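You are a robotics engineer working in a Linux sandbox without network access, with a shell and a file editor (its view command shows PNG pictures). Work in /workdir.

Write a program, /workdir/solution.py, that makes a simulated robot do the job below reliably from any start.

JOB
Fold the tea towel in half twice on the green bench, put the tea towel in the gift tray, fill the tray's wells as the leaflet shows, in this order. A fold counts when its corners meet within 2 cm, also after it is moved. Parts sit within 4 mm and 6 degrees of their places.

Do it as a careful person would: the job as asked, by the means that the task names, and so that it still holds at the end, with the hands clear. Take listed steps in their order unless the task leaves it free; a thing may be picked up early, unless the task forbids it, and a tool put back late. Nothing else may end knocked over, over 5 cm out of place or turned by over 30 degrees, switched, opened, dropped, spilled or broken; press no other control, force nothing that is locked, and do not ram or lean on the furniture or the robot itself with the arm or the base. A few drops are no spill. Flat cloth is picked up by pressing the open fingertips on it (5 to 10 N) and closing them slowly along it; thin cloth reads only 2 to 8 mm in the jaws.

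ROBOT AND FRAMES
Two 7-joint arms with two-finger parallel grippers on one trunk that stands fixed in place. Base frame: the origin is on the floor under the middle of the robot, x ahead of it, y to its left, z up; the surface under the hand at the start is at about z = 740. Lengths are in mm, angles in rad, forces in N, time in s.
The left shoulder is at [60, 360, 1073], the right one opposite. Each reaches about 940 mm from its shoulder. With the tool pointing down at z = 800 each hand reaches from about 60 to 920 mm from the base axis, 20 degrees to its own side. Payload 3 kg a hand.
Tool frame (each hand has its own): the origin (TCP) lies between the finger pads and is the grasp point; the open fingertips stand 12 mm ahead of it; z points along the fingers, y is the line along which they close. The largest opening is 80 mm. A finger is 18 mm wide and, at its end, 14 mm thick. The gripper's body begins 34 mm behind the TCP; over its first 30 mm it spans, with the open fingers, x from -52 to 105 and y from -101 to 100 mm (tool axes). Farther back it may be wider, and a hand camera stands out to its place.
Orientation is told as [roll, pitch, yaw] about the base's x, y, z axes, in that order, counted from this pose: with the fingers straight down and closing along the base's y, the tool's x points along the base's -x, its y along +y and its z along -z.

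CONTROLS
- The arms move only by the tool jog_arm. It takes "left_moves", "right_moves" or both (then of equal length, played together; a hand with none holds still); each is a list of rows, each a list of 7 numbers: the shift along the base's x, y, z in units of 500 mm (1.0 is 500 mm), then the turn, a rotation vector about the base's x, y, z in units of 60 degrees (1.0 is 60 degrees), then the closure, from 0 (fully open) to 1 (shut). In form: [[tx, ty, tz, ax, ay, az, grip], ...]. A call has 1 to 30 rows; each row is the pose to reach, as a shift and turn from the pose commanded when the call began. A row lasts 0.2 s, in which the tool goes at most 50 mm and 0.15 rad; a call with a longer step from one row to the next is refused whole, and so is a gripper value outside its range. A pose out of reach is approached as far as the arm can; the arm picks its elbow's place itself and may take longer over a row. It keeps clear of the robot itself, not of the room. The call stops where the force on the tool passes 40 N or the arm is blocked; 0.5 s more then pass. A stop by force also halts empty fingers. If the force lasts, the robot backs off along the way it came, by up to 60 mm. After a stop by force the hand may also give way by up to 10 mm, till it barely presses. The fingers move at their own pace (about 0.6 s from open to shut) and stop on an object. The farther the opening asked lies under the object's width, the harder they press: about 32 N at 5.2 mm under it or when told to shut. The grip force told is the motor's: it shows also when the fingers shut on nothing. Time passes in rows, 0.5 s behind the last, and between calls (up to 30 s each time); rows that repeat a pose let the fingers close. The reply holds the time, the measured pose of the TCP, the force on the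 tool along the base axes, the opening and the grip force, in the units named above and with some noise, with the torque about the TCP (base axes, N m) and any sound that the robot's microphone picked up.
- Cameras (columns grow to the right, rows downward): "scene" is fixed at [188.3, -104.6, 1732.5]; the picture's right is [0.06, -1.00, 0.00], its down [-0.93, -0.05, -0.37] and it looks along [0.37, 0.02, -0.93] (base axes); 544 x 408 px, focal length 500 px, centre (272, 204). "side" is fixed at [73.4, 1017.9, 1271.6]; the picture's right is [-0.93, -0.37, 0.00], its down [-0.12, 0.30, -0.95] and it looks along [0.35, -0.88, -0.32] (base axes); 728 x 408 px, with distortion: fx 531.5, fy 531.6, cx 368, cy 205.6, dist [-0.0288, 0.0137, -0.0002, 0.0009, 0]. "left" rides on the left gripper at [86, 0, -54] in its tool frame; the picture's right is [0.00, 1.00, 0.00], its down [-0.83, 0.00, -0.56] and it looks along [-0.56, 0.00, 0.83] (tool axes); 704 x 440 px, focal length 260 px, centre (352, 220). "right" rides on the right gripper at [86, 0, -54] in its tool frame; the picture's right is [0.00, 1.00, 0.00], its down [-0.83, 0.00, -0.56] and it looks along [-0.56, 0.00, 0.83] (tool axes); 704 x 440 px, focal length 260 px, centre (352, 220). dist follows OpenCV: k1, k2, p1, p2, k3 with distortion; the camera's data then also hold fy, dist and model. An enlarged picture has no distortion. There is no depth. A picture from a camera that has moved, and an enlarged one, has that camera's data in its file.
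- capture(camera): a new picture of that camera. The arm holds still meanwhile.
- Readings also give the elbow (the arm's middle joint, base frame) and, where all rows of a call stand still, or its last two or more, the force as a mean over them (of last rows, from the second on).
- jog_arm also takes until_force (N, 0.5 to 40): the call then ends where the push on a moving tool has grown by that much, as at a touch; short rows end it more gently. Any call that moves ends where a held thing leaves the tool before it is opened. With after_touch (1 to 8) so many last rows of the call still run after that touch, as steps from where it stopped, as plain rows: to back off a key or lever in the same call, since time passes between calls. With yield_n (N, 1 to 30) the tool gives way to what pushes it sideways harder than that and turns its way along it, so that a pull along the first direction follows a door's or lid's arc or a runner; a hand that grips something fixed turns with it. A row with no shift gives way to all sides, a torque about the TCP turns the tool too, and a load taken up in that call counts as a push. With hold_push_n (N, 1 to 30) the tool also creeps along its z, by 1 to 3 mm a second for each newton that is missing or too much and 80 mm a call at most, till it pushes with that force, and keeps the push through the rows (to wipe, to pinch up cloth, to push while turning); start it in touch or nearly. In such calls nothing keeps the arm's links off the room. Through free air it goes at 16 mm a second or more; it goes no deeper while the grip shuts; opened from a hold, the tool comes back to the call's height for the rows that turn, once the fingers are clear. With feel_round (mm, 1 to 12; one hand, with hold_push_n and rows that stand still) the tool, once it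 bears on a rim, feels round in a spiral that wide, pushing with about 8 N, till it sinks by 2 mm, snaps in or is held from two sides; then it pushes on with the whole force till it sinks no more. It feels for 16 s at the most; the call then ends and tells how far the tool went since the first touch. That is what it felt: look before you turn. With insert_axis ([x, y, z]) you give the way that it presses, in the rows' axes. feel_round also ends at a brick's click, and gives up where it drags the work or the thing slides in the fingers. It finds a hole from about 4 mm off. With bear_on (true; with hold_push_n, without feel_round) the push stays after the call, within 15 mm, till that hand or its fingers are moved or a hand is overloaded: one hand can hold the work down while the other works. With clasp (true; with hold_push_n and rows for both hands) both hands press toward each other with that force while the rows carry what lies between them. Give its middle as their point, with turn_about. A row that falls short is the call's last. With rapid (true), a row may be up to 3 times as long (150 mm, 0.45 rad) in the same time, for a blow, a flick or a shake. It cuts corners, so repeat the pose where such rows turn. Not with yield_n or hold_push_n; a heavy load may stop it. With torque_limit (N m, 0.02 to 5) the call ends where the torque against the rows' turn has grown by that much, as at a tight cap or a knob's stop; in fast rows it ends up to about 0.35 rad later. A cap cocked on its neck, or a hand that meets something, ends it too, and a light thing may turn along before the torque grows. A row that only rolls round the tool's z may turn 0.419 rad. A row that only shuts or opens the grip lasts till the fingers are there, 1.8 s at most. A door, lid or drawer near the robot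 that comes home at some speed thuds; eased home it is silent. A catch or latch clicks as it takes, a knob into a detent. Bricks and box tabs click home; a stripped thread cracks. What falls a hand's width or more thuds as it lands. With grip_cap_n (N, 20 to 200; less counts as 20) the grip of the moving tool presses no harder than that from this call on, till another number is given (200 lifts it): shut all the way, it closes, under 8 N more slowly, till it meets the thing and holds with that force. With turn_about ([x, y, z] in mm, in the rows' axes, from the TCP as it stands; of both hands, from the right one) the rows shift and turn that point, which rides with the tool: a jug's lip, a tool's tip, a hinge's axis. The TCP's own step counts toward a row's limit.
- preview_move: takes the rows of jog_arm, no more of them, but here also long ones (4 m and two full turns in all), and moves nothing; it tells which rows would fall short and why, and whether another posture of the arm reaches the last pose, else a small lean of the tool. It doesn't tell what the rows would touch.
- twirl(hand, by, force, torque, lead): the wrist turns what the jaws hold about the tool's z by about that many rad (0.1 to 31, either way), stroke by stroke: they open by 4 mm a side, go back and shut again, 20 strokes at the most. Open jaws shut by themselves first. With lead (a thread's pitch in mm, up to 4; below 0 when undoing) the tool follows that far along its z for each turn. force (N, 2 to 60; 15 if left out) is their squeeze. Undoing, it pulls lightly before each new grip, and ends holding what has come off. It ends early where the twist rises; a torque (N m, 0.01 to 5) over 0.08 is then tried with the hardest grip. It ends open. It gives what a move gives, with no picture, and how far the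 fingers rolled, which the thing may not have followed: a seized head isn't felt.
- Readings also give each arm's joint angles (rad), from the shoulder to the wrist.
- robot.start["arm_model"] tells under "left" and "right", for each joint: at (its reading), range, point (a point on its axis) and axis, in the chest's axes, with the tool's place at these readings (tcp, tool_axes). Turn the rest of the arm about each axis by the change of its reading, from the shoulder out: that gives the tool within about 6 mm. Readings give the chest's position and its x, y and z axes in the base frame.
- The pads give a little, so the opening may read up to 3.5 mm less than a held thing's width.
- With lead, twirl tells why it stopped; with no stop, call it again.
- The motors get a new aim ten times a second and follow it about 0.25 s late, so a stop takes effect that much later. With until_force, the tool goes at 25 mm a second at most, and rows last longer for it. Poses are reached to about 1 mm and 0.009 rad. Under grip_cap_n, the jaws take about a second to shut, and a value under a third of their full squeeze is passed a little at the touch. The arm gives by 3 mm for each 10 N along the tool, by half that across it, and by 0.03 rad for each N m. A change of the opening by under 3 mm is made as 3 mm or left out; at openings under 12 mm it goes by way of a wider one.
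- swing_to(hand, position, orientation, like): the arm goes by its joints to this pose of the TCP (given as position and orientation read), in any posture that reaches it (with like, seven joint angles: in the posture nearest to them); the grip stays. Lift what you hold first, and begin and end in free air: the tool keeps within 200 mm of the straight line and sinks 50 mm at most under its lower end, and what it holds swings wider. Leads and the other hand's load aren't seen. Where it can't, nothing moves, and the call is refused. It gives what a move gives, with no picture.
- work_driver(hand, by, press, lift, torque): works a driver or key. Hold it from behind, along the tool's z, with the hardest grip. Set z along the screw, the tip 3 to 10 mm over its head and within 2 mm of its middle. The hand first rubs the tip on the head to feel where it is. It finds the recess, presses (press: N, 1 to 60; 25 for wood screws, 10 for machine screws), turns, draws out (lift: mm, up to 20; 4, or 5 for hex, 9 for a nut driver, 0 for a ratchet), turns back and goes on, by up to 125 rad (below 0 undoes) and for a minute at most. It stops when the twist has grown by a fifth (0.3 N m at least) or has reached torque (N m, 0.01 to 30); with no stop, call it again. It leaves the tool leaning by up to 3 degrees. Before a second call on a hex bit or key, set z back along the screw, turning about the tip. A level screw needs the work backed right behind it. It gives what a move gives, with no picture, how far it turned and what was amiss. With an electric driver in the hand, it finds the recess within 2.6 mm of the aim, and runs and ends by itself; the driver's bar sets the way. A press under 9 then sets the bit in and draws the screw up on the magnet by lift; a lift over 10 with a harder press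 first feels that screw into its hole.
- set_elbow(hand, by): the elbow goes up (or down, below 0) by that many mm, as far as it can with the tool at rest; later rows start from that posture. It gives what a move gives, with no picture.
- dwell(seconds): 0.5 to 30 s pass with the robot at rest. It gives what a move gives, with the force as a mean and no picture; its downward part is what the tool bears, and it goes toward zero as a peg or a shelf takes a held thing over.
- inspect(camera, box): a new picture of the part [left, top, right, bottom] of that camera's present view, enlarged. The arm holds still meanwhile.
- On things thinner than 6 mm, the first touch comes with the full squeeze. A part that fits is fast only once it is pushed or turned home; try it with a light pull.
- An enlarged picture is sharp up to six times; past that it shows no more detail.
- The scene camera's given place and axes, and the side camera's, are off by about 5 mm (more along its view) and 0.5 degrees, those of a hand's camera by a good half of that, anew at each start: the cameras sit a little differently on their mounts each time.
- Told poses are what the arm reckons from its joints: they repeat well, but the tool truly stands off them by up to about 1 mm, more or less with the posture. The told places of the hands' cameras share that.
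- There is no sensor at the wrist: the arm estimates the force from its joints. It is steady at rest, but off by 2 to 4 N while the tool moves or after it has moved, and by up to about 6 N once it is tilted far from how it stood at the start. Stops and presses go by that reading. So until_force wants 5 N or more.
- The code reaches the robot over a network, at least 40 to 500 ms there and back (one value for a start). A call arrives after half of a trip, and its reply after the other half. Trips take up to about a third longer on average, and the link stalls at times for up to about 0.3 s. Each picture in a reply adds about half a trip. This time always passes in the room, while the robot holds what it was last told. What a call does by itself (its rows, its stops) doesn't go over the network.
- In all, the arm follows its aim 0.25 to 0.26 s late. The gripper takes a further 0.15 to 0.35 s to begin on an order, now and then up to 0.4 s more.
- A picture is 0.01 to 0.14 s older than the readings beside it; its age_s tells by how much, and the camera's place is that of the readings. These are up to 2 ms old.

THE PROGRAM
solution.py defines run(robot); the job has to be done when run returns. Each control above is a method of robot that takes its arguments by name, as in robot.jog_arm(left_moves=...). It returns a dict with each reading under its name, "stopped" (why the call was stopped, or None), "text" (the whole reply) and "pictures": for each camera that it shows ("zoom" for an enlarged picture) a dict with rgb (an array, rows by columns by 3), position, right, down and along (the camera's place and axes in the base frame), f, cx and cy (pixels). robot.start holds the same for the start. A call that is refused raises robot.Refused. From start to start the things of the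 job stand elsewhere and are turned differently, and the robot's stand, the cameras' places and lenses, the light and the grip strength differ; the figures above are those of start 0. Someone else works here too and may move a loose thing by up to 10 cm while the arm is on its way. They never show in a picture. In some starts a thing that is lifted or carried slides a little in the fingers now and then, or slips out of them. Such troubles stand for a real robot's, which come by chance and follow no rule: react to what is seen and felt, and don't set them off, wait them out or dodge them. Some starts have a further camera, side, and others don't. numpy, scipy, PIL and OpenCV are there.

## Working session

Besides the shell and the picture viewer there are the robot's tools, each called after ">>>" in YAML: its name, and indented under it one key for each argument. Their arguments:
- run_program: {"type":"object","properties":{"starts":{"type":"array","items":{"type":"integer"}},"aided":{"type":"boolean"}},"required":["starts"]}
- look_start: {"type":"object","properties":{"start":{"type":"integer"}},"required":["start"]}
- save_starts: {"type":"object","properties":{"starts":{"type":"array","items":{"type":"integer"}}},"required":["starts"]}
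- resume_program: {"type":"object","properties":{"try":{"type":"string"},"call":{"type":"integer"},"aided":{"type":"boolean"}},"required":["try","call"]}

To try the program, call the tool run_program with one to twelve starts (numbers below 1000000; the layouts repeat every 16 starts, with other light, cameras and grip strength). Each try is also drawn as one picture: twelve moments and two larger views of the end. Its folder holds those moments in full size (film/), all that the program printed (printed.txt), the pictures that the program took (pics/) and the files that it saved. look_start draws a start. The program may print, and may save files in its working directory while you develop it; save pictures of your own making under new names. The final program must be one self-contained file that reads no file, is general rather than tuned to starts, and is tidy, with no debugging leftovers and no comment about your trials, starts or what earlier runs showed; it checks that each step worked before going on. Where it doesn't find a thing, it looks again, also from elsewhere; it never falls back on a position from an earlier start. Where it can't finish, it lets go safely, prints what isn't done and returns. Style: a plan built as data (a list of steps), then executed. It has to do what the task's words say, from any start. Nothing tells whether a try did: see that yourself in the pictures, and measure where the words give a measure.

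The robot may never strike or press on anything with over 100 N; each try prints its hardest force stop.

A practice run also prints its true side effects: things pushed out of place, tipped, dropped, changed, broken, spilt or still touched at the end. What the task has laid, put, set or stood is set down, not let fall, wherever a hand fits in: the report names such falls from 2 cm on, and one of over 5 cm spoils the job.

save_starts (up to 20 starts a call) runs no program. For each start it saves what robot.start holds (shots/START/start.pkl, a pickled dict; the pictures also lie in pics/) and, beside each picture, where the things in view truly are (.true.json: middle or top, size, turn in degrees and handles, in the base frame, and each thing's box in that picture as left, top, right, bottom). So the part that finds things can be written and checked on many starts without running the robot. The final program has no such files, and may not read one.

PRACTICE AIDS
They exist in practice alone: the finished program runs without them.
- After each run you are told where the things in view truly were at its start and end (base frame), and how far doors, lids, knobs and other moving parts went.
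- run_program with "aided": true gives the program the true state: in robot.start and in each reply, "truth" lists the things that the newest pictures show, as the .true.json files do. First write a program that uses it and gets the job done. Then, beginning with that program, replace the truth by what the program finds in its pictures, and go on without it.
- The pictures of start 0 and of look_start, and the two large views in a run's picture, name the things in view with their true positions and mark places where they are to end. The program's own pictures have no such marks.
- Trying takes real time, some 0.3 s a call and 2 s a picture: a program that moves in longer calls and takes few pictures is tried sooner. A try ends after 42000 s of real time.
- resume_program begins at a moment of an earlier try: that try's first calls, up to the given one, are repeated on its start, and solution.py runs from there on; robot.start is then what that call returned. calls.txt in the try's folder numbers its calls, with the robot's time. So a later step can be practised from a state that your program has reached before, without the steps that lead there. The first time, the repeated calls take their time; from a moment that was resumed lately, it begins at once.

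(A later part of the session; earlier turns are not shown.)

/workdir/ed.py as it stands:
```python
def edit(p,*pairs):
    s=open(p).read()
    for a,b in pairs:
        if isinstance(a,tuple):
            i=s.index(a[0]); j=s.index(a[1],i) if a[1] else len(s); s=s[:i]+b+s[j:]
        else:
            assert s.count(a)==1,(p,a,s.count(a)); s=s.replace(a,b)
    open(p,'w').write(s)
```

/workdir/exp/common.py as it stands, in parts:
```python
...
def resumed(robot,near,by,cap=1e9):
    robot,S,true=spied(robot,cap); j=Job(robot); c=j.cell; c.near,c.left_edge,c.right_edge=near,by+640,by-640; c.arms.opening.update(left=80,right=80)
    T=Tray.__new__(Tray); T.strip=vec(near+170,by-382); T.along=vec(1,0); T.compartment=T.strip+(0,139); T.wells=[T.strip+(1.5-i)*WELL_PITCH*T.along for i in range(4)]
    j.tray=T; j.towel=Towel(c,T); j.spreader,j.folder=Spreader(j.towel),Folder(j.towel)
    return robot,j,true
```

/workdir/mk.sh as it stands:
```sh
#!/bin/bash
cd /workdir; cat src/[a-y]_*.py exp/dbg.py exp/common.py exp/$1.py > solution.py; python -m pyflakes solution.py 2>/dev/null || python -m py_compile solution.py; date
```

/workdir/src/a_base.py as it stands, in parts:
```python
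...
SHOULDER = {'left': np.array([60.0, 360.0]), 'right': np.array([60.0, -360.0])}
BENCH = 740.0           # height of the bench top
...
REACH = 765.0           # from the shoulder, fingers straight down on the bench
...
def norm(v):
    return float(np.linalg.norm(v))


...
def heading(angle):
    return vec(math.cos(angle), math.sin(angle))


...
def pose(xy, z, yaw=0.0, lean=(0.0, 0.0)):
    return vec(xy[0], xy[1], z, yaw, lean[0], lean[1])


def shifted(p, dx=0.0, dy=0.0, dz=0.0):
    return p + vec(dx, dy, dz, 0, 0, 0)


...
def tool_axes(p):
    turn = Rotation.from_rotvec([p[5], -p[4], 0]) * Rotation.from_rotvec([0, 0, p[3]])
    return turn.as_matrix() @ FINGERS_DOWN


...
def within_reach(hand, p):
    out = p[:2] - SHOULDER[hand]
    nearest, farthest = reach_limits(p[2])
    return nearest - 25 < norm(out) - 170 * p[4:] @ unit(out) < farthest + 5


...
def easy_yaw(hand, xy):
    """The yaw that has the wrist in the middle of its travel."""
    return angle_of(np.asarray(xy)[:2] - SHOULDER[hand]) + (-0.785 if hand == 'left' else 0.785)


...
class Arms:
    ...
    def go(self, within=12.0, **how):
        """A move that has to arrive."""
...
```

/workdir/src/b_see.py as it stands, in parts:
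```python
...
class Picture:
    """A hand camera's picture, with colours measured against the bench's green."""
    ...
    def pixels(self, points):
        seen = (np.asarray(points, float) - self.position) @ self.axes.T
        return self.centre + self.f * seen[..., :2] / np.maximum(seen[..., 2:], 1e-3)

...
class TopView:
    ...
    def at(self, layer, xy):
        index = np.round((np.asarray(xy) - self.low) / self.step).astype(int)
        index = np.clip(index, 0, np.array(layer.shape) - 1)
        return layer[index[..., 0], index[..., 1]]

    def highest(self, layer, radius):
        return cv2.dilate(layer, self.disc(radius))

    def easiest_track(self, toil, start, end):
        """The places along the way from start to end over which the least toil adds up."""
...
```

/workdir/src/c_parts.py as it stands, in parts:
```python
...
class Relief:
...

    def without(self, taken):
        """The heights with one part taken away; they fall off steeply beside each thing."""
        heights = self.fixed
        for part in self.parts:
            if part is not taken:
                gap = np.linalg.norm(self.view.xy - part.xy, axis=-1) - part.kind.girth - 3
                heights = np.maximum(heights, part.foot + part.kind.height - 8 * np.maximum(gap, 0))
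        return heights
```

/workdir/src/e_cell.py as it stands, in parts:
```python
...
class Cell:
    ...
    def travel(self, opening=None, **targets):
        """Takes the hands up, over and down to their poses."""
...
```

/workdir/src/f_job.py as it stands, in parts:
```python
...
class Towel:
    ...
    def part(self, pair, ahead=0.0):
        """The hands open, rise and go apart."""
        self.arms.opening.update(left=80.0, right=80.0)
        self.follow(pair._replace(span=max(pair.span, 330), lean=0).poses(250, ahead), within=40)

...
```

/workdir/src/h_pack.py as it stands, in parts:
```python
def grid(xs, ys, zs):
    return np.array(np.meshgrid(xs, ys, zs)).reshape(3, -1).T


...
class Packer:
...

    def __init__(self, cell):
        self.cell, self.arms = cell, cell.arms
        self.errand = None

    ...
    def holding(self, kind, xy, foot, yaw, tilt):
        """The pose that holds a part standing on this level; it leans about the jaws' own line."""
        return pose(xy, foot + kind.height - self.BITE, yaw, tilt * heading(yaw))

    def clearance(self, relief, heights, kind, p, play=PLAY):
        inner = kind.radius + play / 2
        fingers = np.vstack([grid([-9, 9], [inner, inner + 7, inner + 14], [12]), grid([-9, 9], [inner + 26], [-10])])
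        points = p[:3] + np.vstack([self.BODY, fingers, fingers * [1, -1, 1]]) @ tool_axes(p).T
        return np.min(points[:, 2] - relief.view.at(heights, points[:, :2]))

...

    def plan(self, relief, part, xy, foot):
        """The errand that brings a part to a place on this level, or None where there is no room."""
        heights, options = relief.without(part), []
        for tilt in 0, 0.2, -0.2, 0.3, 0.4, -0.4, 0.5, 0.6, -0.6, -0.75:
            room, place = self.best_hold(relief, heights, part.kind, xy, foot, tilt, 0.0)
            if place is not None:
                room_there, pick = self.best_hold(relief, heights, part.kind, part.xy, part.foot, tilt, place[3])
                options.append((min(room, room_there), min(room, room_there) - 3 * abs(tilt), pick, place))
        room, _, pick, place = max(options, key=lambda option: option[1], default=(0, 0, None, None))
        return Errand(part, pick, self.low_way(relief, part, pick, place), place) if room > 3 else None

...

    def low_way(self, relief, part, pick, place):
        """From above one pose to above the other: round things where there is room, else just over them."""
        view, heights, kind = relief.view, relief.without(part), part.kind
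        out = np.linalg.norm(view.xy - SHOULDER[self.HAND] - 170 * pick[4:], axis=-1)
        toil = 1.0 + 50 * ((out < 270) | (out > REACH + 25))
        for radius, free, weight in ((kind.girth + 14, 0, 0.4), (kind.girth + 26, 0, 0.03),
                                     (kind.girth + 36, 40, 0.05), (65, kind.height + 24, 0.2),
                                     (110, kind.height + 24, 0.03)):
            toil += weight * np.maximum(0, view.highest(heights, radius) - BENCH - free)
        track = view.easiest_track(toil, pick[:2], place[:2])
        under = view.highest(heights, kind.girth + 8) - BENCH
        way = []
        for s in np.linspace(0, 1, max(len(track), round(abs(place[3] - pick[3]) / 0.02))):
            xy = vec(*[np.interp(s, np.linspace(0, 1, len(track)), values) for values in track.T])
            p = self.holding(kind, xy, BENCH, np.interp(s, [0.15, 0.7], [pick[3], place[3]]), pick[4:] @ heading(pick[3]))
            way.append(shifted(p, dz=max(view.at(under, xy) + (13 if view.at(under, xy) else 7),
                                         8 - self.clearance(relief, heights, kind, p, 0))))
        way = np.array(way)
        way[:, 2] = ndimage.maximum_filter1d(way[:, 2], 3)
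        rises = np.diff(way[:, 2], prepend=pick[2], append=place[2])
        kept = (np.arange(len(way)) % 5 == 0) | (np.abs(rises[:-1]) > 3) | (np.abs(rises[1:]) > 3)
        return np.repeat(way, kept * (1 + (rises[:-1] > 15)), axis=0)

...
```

View /workdir/v/a.png

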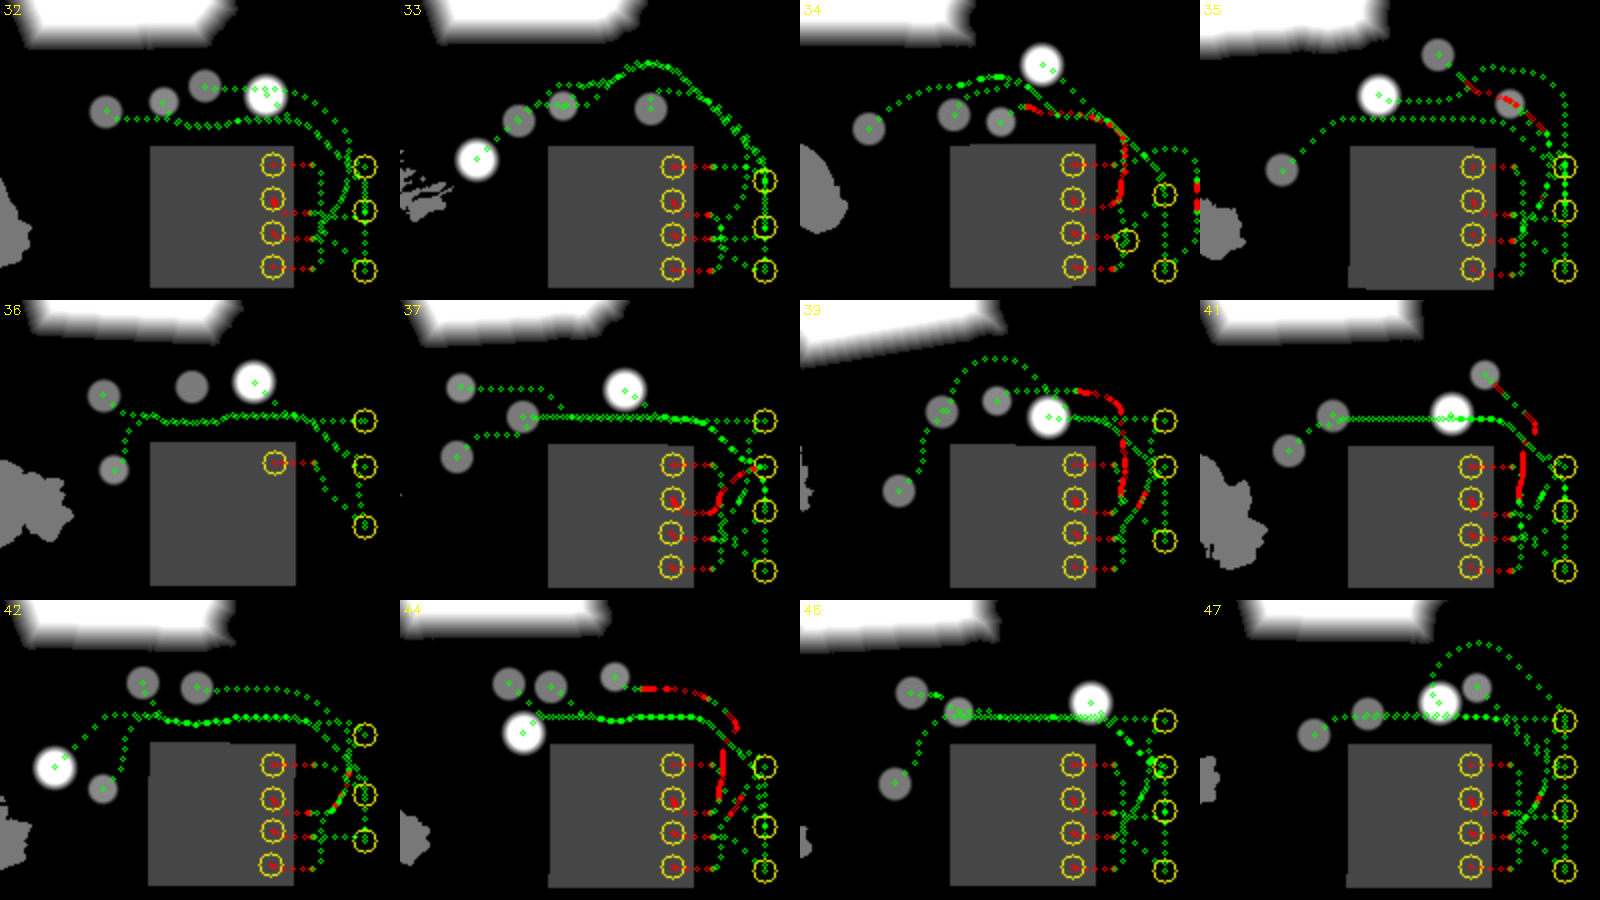

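```bash
cd /workdir && cat > exp/v3.py <<'EOF'
def run(robot):
    robot,j,true=resumed(robot,330,50); t,s=j.towel,j.spreader; A=t.arms; c=t.cell; ims=[]
    try:
        c.travel(right=pose((600,-250),900,0))
        c.travel(left=pose((600,150),1000,-math.pi/2,(0,-0.97)))
        for yaw in 0,math.pi/2:
            A.go(right=pose((600,-250),900,yaw),opening=45,rest=3)
            d=robot.inspect(camera='left',box=[252,150,452,290])['pictures']['zoom']; p=Picture(d)
            X,Z=np.meshgrid(np.arange(-130,130,0.5),np.arange(160,-20,-0.5)); pts=np.dstack([600+X,-250+0*X,900+Z])
            im=cv2.remap(np.ascontiguousarray(p.rgb),(p.pixels(pts)-0.5).astype(np.float32),None,cv2.INTER_LINEAR)
            for x in range(-100,101,50): im[::4,2*(x+130)]=(255,0,0)
            for z in 0,50,100,150: im[2*(160-z),::4]=(255,0,0)
            ims.append(im)
        cv2.imwrite('hand.png',np.hstack(ims)[...,::-1])
    except Exception: print('CRASH',traceback.format_exc()[-600:])
EOF
./mk.sh v3
```

```text
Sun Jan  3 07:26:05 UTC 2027
```

>>> resume_program:
  try: "062_start33"
  call: 154
  aided: true

```text
start 33: the program ran to its end; ended at 378 s after 6 calls; force stops 0; side effects: none; picture: runs/066_start33/film.png
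truly, at the start (base frame, mm): tea towel middle [582.0, 227.0, 761.0], its own corners [[524.0, 174.0, 741.0], [620.0, 85.0, 760.0], [581.0, 300.0, 741.0], [516.0, 327.0, 741.0]], 23% lying open; green bench top [695.0, 50.0, 740.0], turned 90.0 degrees; gift tray top [500.0, -193.0, 744.0], turned 90.0 degrees; copper cup middle [716.0, -289.0, 770.0], turned -160.0 degrees; copper cup middle [691.0, -25.0, 770.0], turned 61.0 degrees; tea tin middle [722.0, -112.0, 775.0], turned 131.0 degrees; pocket flask middle [613.0, 61.0, 820.0], turned 61.0 degrees; gift tray middle [500.0, -230.0, 757.0], turned -90.0 degrees
truly, at the end (base frame, mm): tea towel middle [514.0, 321.0, 743.0], its own corners [[658.0, 556.0, 747.0], [345.0, 533.0, 745.0], [364.0, 91.0, 747.0], [665.0, 104.0, 741.0]], 92% lying open; green bench top [695.0, 50.0, 740.0], turned 90.0 degrees; gift tray top [500.0, -193.0, 744.0], turned 90.0 degrees; copper cup middle [716.0, -289.0, 770.0], turned -160.0 degrees; copper cup middle [403.0, -484.0, 770.0], turned 65.0 degrees; tea tin middle [503.0, -513.0, 775.0], turned 135.0 degrees; pocket flask middle [663.0, -514.0, 820.0], turned 61.0 degrees; gift tray middle [500.0, -230.0, 757.0], turned -90.0 degrees; gift leaflet middle [940.0, -72.0, 873.0], turned -89.0 degrees; large mug box middle [990.0, -390.0, 840.0], turned -88.0 degrees
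```

View /workdir/runs/066_start33/hand.png

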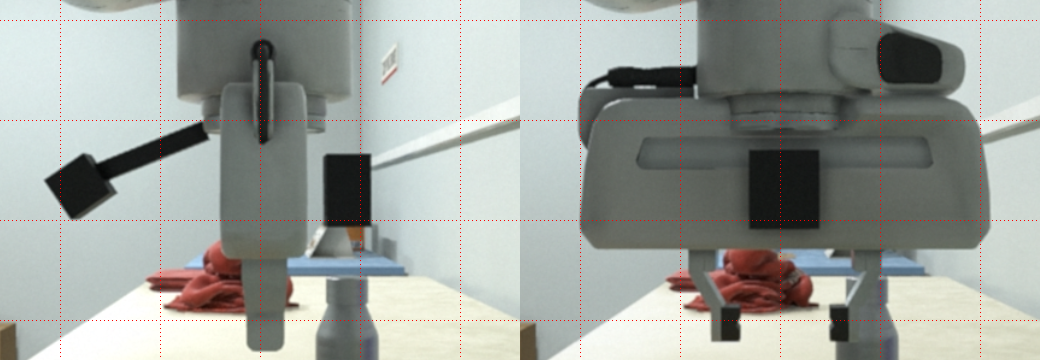

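```bash
cd /workdir && python - <<'EOF'
from ed import edit
edit('src/h_pack.py',
(("    BODY = ","    def __init__"),'''    # Points on the gripper's body, its plug, its camera and the wrist, in tool axes.
    BODY = np.vstack([grid([-19, 19], np.linspace(-101, 101, 13), [-34, -70, -105]),
                      grid([-35, -53], [-17, 17], [-45, -82]), grid([55, 75, 95, 110], [-15, 15], [-48, -80]),
                      [[*55 * heading(angle), -108] for angle in np.arange(12) * math.pi / 6]])

'''),
(("    def clearance(","    def plan(self"),'''    def lowest(self, relief, heights, kind, xy, yaw, tilt, play):
        """How low the TCP can go, at these places and yaws, before the hand meets something."""
        inner = kind.radius + play / 2
        fingers = np.vstack([grid([-9, 9], [inner, inner + 14], [12]), grid([-9, 9], [inner + 26], [-20])])
        points = np.vstack([self.BODY, fingers, fingers * [1, -1, 1]]) @ tool_axes(pose((0, 0), 0, 0, (tilt, 0))).T
        turned = np.exp(1j * yaw)[..., None] * (points[:, 0] + 1j * points[:, 1])
        below = relief.view.at(heights, xy[..., None, :] + np.stack([turned.real, turned.imag], axis=-1))
        return (below - points[:, 2]).max(axis=-1)

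    def best_hold(self, relief, heights, kind, xy, foot, tilt, wish):
        """The pose with the most room around it, turned as little as may be from a wished yaw."""
        options, yaws = [], easy_yaw(self.HAND, xy) + np.linspace(-2.4, 2.4, 49)
        for yaw, lowest in zip(yaws, self.lowest(relief, heights, kind, xy, yaws, tilt, self.PLAY)):
            p = self.holding(kind, xy, foot, yaw, tilt)
            if within_reach(self.HAND, p) and within_reach(self.HAND, shifted(p, dz=50)):
                options.append((min(p[2] - lowest, 16) - 0.6 * abs(yaw - wish), p))
        return max(options, key=lambda option: option[0], default=(-math.inf, None))

'''),
(("    def low_way","        way[:, 2] = ndimage"),'''    def low_way(self, relief, part, pick, place):
        """From above one pose to above the other: round things where there is room, else just over them."""
        view, heights, kind, tilt = relief.view, relief.without(part), part.kind, pick[4:] @ heading(pick[3])
        ground = view.highest(heights, kind.girth + 8)

        def yaw_and_foot(xy):
            gone, left = (np.linalg.norm(xy - p[:2], axis=-1) for p in (pick, place))
            yaw = np.interp(gone / (gone + left + 0.01), [0.15, 0.6], [pick[3], place[3]])
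            return yaw, np.maximum(np.maximum(view.at(ground, xy) + 13 * (view.at(ground, xy) > BENCH), BENCH + 7),
                                   self.lowest(relief, heights, kind, xy, yaw, tilt, 0) + 6 + self.BITE - kind.height)

        lifts = cv2.resize(yaw_and_foot(view.xy[::2, ::2])[1], heights.shape[::-1]) - BENCH
        out = np.linalg.norm(view.xy - SHOULDER[self.HAND] - 170 * pick[4:], axis=-1)
        barred = np.pad(((out < 280) | (out > REACH + 25))[10:-10, 10:-10], 10, constant_values=True)
        track = view.easiest_track(view.highest(lifts, 6) + 0.1 * view.highest(lifts, 18) - 5 + 150 * barred,
                                   pick[:2], place[:2])
        way = np.array([self.holding(kind, xy, foot, yaw, tilt) for xy, yaw, foot in zip(track, *yaw_and_foot(track))])
'''))
EOF
python tw.py 062
```

```text
32 330.0 4 4s ask:7/0 tin:7/0y0.5,0.5 cup:7/0 | ask:48/6 tin:84/9t0.3 cup:48/6 cup:48/7
33 330.0 4 2s tin:7/0 cup:7/0 ask:7/0 | ask:48/7 tin:68/9t0.4 cup:48/7 cup:48/7
34 430.0 4 4s ask:7/0t0.5 cup:7/0t0.2 cup:18/0t0.5y-0.1,-0.5 FAR792 | ask:48/7 tin:68/17t0.4 cup:48/7 cup:48/6
35 430.0 4 4s tin:7/0 ask:7/0t0.2 cup:7/0y0.5,0.5 | ask:48/7 tin:84/10t0.4 cup:48/7 cup:48/7t0.6
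36 230.0 4 4s tin:16/0 ask:7/0 cup:14/0 | ask:48/6 tin:76/9t0.4 cup:48/7 cup:48/7t-0.4
37 380.0 4 6s tin:12/0t0.5 ask:7/0 cup:7/0 cup:7/0 | ask:48/7 tin:85/9t0.3 cup:48/7 cup:48/7
39 280.0 4 2s ask:7/0 cup:7/0y0.5,0.5 cup:7/0 | ask:48/7 tin:84/18t0.3 cup:48/6 cup:48/6t-0.2
41 430.0 4 2s ask:7/0 cup:7/0 cup:7/0 | ask:48/7 tin:92/26t0.4 cup:48/7 cup:48/7
42 280.0 4 2s cup:7/0 tin:7/0 ask:7/0 | ask:48/7 tin:60/8t0.4y-0.6,-0.0 cup:48/7 cup:48/7
44 280.0 4 2s cup:7/0 ask:7/0 cup:7/0y0.5,0.5 | ask:48/7 tin:76/24t0.3 cup:48/6 cup:48/7t-0.2
46 380.0 4 2s ask:7/0 tin:7/0y0.5,0.5 cup:7/0t0.5 cup:7/0 | ask:48/7 tin:68/9t0.4 cup:48/7 cup:48/7
47 330.0 4 1s ask:7/0 cup:7/0 cup:7/0 | ask:48/7 tin:76/25t0.3 cup:48/7 cup:48/7
```

```bash
cd /workdir && python - <<'EOF'
from ed import edit
edit('src/h_pack.py',("view.highest(heights, kind.girth + 8)","view.highest(relief.without(part, 200), kind.girth + 8)"))
edit('src/c_parts.py',("def without(self, taken):","def without(self, taken, slope=8):"),("- 8 * np.maximum(gap, 0))","- slope * np.maximum(gap, 0))"))
EOF
python tw.py 062; python -c "
import cv2; im=cv2.imread('/workdir/v/a.png'); cv2.imwrite('/workdir/v/a.png',cv2.resize(im,None,fx=.75,fy=.75,interpolation=cv2.INTER_AREA))"; ./mk.sh m1 && timeout 500 python mock.py "[(510,330,300,430,0)]*5+[(510,330,324,455,0)]" ; tail -1 /tmp/mk/log.txt | cut -c1-100
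```

```text
32 330.0 4 5s ask:7/0 tin:7/0y0.5,0.5 cup:7/0 | ask:48/6 tin:48/7t0.3 cup:48/6 cup:48/7
33 330.0 4 1s tin:7/0 cup:7/0 ask:7/0 | ask:48/7 tin:48/7t0.4 cup:48/7 cup:48/7
34 430.0 4 3s ask:7/0t0.5 cup:7/0t0.2 cup:9/0t0.4y0.5,0.5 | ask:48/7 tin:74/20t0.4 cup:48/7 cup:48/7
35 430.0 4 4s tin:7/0 ask:7/0t0.2 cup:7/0y0.5,0.5 | ask:48/7 tin:48/6t0.4 cup:48/7 cup:48/7t0.6
36 230.0 4 3s tin:16/0 ask:7/0 cup:7/0 | ask:48/6 tin:48/6t0.4 cup:48/7 cup:48/7t-0.4
37 380.0 4 6s tin:7/0t0.5 ask:7/0 cup:7/0 cup:7/0 | ask:48/7 tin:48/6t0.3 cup:48/7 cup:48/7
39 280.0 4 2s ask:7/0 cup:7/0y0.5,0.5 cup:7/0 | ask:48/6 tin:48/15t0.3 cup:48/7 cup:48/6t-0.2
41 430.0 4 2s ask:7/0 cup:7/0 cup:7/0 | ask:48/7 tin:74/18t0.4 cup:48/7 cup:48/7
42 280.0 4 2s cup:7/0 tin:7/0 ask:7/0 | ask:48/7 tin:48/7t0.4y-0.6,-0.0 cup:48/7 cup:48/7
44 280.0 4 2s cup:7/0 ask:7/0 cup:7/0y0.5,0.5 | ask:48/7 tin:74/19t0.3 cup:48/6 cup:48/7t-0.2
46 380.0 4 2s ask:7/0 tin:7/0y0.5,0.5 cup:7/0t0.5 cup:7/0 | ask:48/7 tin:48/7t0.4 cup:48/7 cup:48/7
47 330.0 4 2s ask:7/0 cup:7/0 cup:7/0 | ask:48/6 tin:74/16t0.3 cup:48/7 cup:48/7
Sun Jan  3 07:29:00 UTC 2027
mock ok 175.30000000000004
## #80 175s lay_afresh 456x326 a104 k1.8 N450 F450 R320 L320 z[0,0,0,0] FLAT
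```

View /workdir/v/a.png

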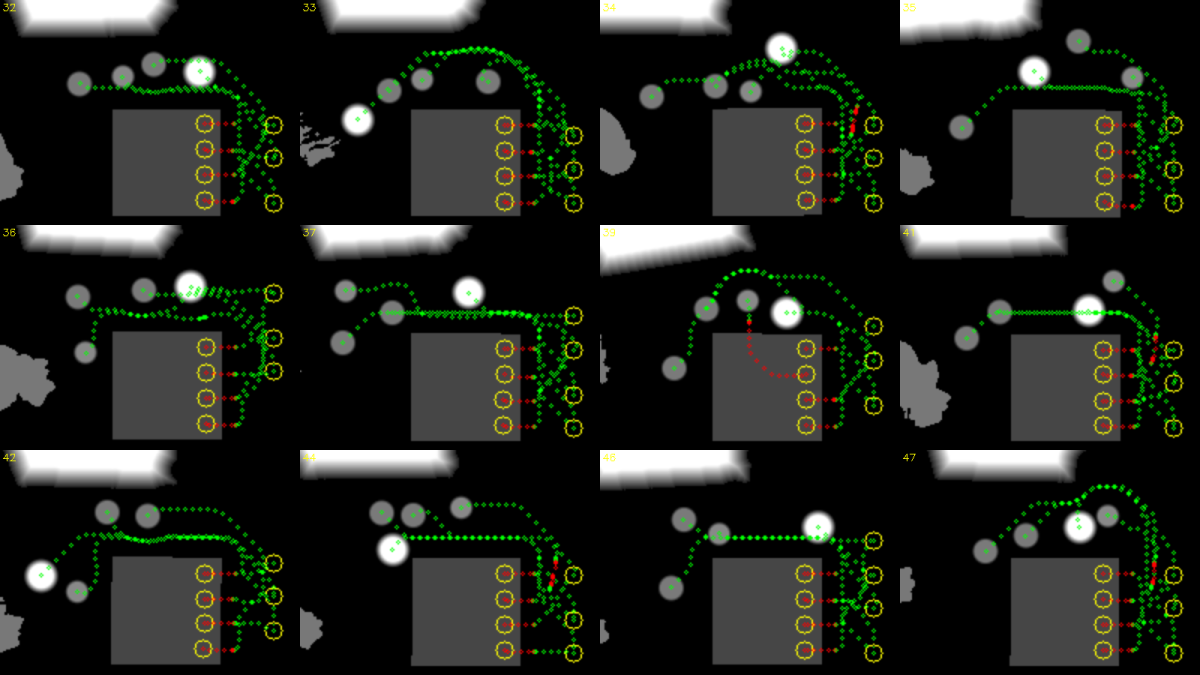

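```bash
cd /workdir && wc -l src/*.py && cat src/a_base.py
```

```text
  224 src/a_base.py
  141 src/b_see.py
  115 src/c_parts.py
   96 src/d_cloth.py
   56 src/e_cell.py
  406 src/f_job.py
   63 src/g_fold.py
  218 src/h_pack.py
  118 src/i_plan.py
 1437 total
"""Fold the tea towel twice, lay it in the gift tray and fill the tray's wells.

Lengths are in mm and angles in rad, in the base frame.  A pose is the vector
[x, y, z, yaw, lean_x, lean_y]: the hand is turned by yaw about the vertical
and its fingers then swing from straight down towards (lean_x, lean_y).
"""
import contextlib
import functools
import itertools
import math
from collections import Counter, namedtuple

import cv2
import numpy as np
from scipy import ndimage, optimize, signal, sparse
from scipy.sparse.csgraph import dijkstra
from scipy.spatial.transform import Rotation

HANDS = ('left', 'right')
SHOULDER = {'left': np.array([60.0, 360.0]), 'right': np.array([60.0, -360.0])}
BENCH = 740.0           # height of the bench top
TOUCH = BENCH + 13      # height of the TCP with the fingertips on the bench
REACH = 765.0           # from the shoulder, fingers straight down on the bench
WRIST_TRAVEL = 2.65     # to either side of its middle
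FINGERS_DOWN = np.diag([-1.0, 1.0, -1.0])


class Trouble(Exception):
    """A step did not have the effect that it should have."""


# ---------------------------------------------------------------- geometry

def vec(*values):
    return np.array(values, float)


def norm(v):
    return float(np.linalg.norm(v))


def unit(v):
    return np.asarray(v, float) / max(norm(v), 1e-9)


def heading(angle):
    return vec(math.cos(angle), math.sin(angle))


def angle_of(v):
    return math.atan2(v[1], v[0])


def across(v):
    return vec(-v[1], v[0])


def nearest_turn(angle, to, period=2 * math.pi):
    return angle + period * round((to - angle) / period)


def pose(xy, z, yaw=0.0, lean=(0.0, 0.0)):
    return vec(xy[0], xy[1], z, yaw, lean[0], lean[1])


def shifted(p, dx=0.0, dy=0.0, dz=0.0):
    return p + vec(dx, dy, dz, 0, 0, 0)


def at_height(p, z):
    return shifted(p, dz=z - p[2])


def tool_axes(p):
    turn = Rotation.from_rotvec([p[5], -p[4], 0]) * Rotation.from_rotvec([0, 0, p[3]])
    return turn.as_matrix() @ FINGERS_DOWN


def read_axes(orientation):
    return Rotation.from_euler('xyz', orientation).as_matrix() @ FINGERS_DOWN


def reach_limits(z):
    """How near to and far from its shoulder a hand gets at this height, fingers straight down."""
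    return (np.interp(z, [760, 830, 980, 1100], [250, 325, 325, 200]),
            np.interp(z, [900, 1100, 1250, 1350], [REACH, 735, 665, 595]))


def within_reach(hand, p):
    out = p[:2] - SHOULDER[hand]
    nearest, farthest = reach_limits(p[2])
    return nearest - 25 < norm(out) - 170 * p[4:] @ unit(out) < farthest + 5


def airborne(hand, xy, z, yaw=0.0, lean=(0.0, 0.0)):
    """A pose that leans further outwards or inwards as far as the arm needs to get there."""
    out = np.asarray(xy, float) - SHOULDER[hand]
    wrist = norm(out) - 200 * unit(out) @ lean
    more = (wrist - np.clip(wrist, *reach_limits(z))) / 200
    return pose(xy, z, yaw, lean + unit(out) * np.clip(more, -0.5, 0.7))


def raised(hand, p, z):
    return airborne(hand, p[:2], z, p[3], p[4:])


def easy_yaw(hand, xy):
    """The yaw that has the wrist in the middle of its travel."""
    return angle_of(np.asarray(xy)[:2] - SHOULDER[hand]) + (-0.785 if hand == 'left' else 0.785)


# ---------------------------------------------------------------- the robot

def rows_for(change, step):
    """How many rows a change of pose takes."""
    return math.ceil(max(norm(change[:3]) / step, (abs(change[3]) + norm(change[4:])) / 0.14, 1) - 1e-6)


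class Arms:
    """Moves the hands along poses and keeps their latest readings."""

    def __init__(self, robot):
        self.robot = robot
        self.reading = dict(robot.start)
        self.aim = {hand: pose((0, 0), 0) for hand in HANDS}
        self.aim = {hand: self.measured(hand) for hand in HANDS}
        self.opening = {hand: 80.0 if self.width(hand) > 40 else 0.0 for hand in HANDS}

    def width(self, hand):
        return float(self.reading[hand + '_width'])

    def holds(self, hand):
        return self.opening[hand] == 0 and self.width(hand) > 0.6

    def force(self, hand):
        return np.array(self.reading[hand + '_ft_force'], float)

    def measured(self, hand):
        axes = read_axes(self.reading[hand + '_orientation'])
        lean = unit(axes[:2, 2]) * math.acos(min(1.0, -axes[2, 2]))
        rest = Rotation.from_rotvec([-lean[1], lean[0], 0]).as_matrix() @ axes
        yaw = nearest_turn(angle_of(-rest[:2, 0]), self.aim[hand][3])
        return vec(*self.reading[hand + '_position'], yaw, *lean)

    def jog(self, steps, **options):
        """One call: steps maps a hand to its rows, each a pose and an opening."""
        moves = {}
        for hand, rows in steps.items():
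            start = self.aim[hand]
            back = tool_axes(start).T
            moves[hand + '_moves'] = [
                [*map(float, (p[:3] - start[:3]) / 500),
                 *map(float, Rotation.from_matrix(tool_axes(p) @ back).as_rotvec() / (math.pi / 3)),
                 float(np.clip(1 - opening / 80, 0, 1))]
                for p, opening in rows]
        reply = self.robot.jog_arm(**moves, **options)
        self.reading.update(reply)
        cut_short = reply['stopped'] or 'hold_push_n' in options or 'out of reach' in reply['text']
        for hand, rows in steps.items():
            self.aim[hand], self.opening[hand] = rows[-1][0].copy(), rows[-1][1]
            here = self.measured(hand)
            if 'hold_push_n' in options:
                self.aim[hand] = shifted(here, dz=-0.3 * max(0.0, self.force(hand)[2]))
            elif cut_short or norm(here[:3] - self.aim[hand][:3]) > 8:
                self.aim[hand] = here
        return reply['stopped']

    def move(self, step=45.0, rest=0, opening=None, options=None, **ways):
        """Takes each named hand through its poses, together; tells what stopped them."""
        ways = {hand: [self.aim[hand], *np.atleast_2d(way)] for hand, way in ways.items()}
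        rows = {hand: [] for hand in ways}
        for leg in range(1, len(next(iter(ways.values())))):
            spans = [way[leg] - way[leg - 1] for way in ways.values()]
            count = max(rows_for(span, step) for span in spans)
            for hand, span in zip(ways, spans):
                rows[hand] += [ways[hand][leg - 1] + span * (i + 1) / count for i in range(count)]
        for hand in rows:
            width = self.opening[hand] if opening is None else opening
            rows[hand] = [(p, width) for p in rows[hand] + rows[hand][-1:] * rest]
        while any(rows.values()):
            count = min(30, *(self.rows_in_one_call(hand, rows[hand]) for hand in rows))
            stopped = self.jog({hand: rows[hand][:count] for hand in rows}, **(options or {}))
            if stopped:
                return stopped
            rows = {hand: rows[hand][count:] for hand in rows}
            if any(left and rows_for(left[0][0] - self.aim[hand], 49) > 1 for hand, left in rows.items()):
                return 'out of reach'
        return None

    def rows_in_one_call(self, hand, rows):
        turned = [abs(p[3] - self.aim[hand][3]) > 2.6 for p, _ in rows]
        return turned.index(True) if any(turned) else len(rows)

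    def go(self, within=12.0, **how):
        """A move that has to arrive."""
        stopped = self.move(**how)
        for hand in HANDS:
            if hand in how:
                miss = norm(self.measured(hand)[:3] - np.atleast_2d(how[hand])[-1][:3])
                if miss > within:
                    raise Trouble(f'the {hand} hand stayed {miss:.0f} mm short: {stopped}')

    def rise(self, by, *hands):
        self.move(**{hand: raised(hand, self.aim[hand], self.aim[hand][2] + by) for hand in hands})

    def swing(self, hand, target):
        """Goes by the joints to a pose in free air, into the posture with the elbow straight up."""
        orientation = Rotation.from_matrix(tool_axes(target) @ FINGERS_DOWN).as_euler('xyz')
        mirror, bearing = -1 if hand == 'left' else 1, angle_of(target[:2] - SHOULDER[hand])
        with contextlib.suppress(self.robot.Refused):
            self.reading.update(self.robot.swing_to(
                hand=hand, position=target[:3].tolist(), orientation=orientation.tolist(),
                like=[mirror * bearing, -0.2, 0, 2.2, 0, 1.1, float(mirror * (bearing - target[3]))]))
            self.aim[hand] = target.copy()
            self.aim[hand] = self.measured(hand)

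    def untwist(self, *hands):
        """Brings back elbows that have wandered round to the side; the hands have to be in free air."""
        for hand in hands:
            if abs(self.reading[hand + '_joint angles'][2]) > 0.6:
                self.swing(hand, self.aim[hand])

    def set_jaws(self, opening, *hands, **options):
        self.jog({hand: [(self.aim[hand], opening)] for hand in hands}, **options)
```

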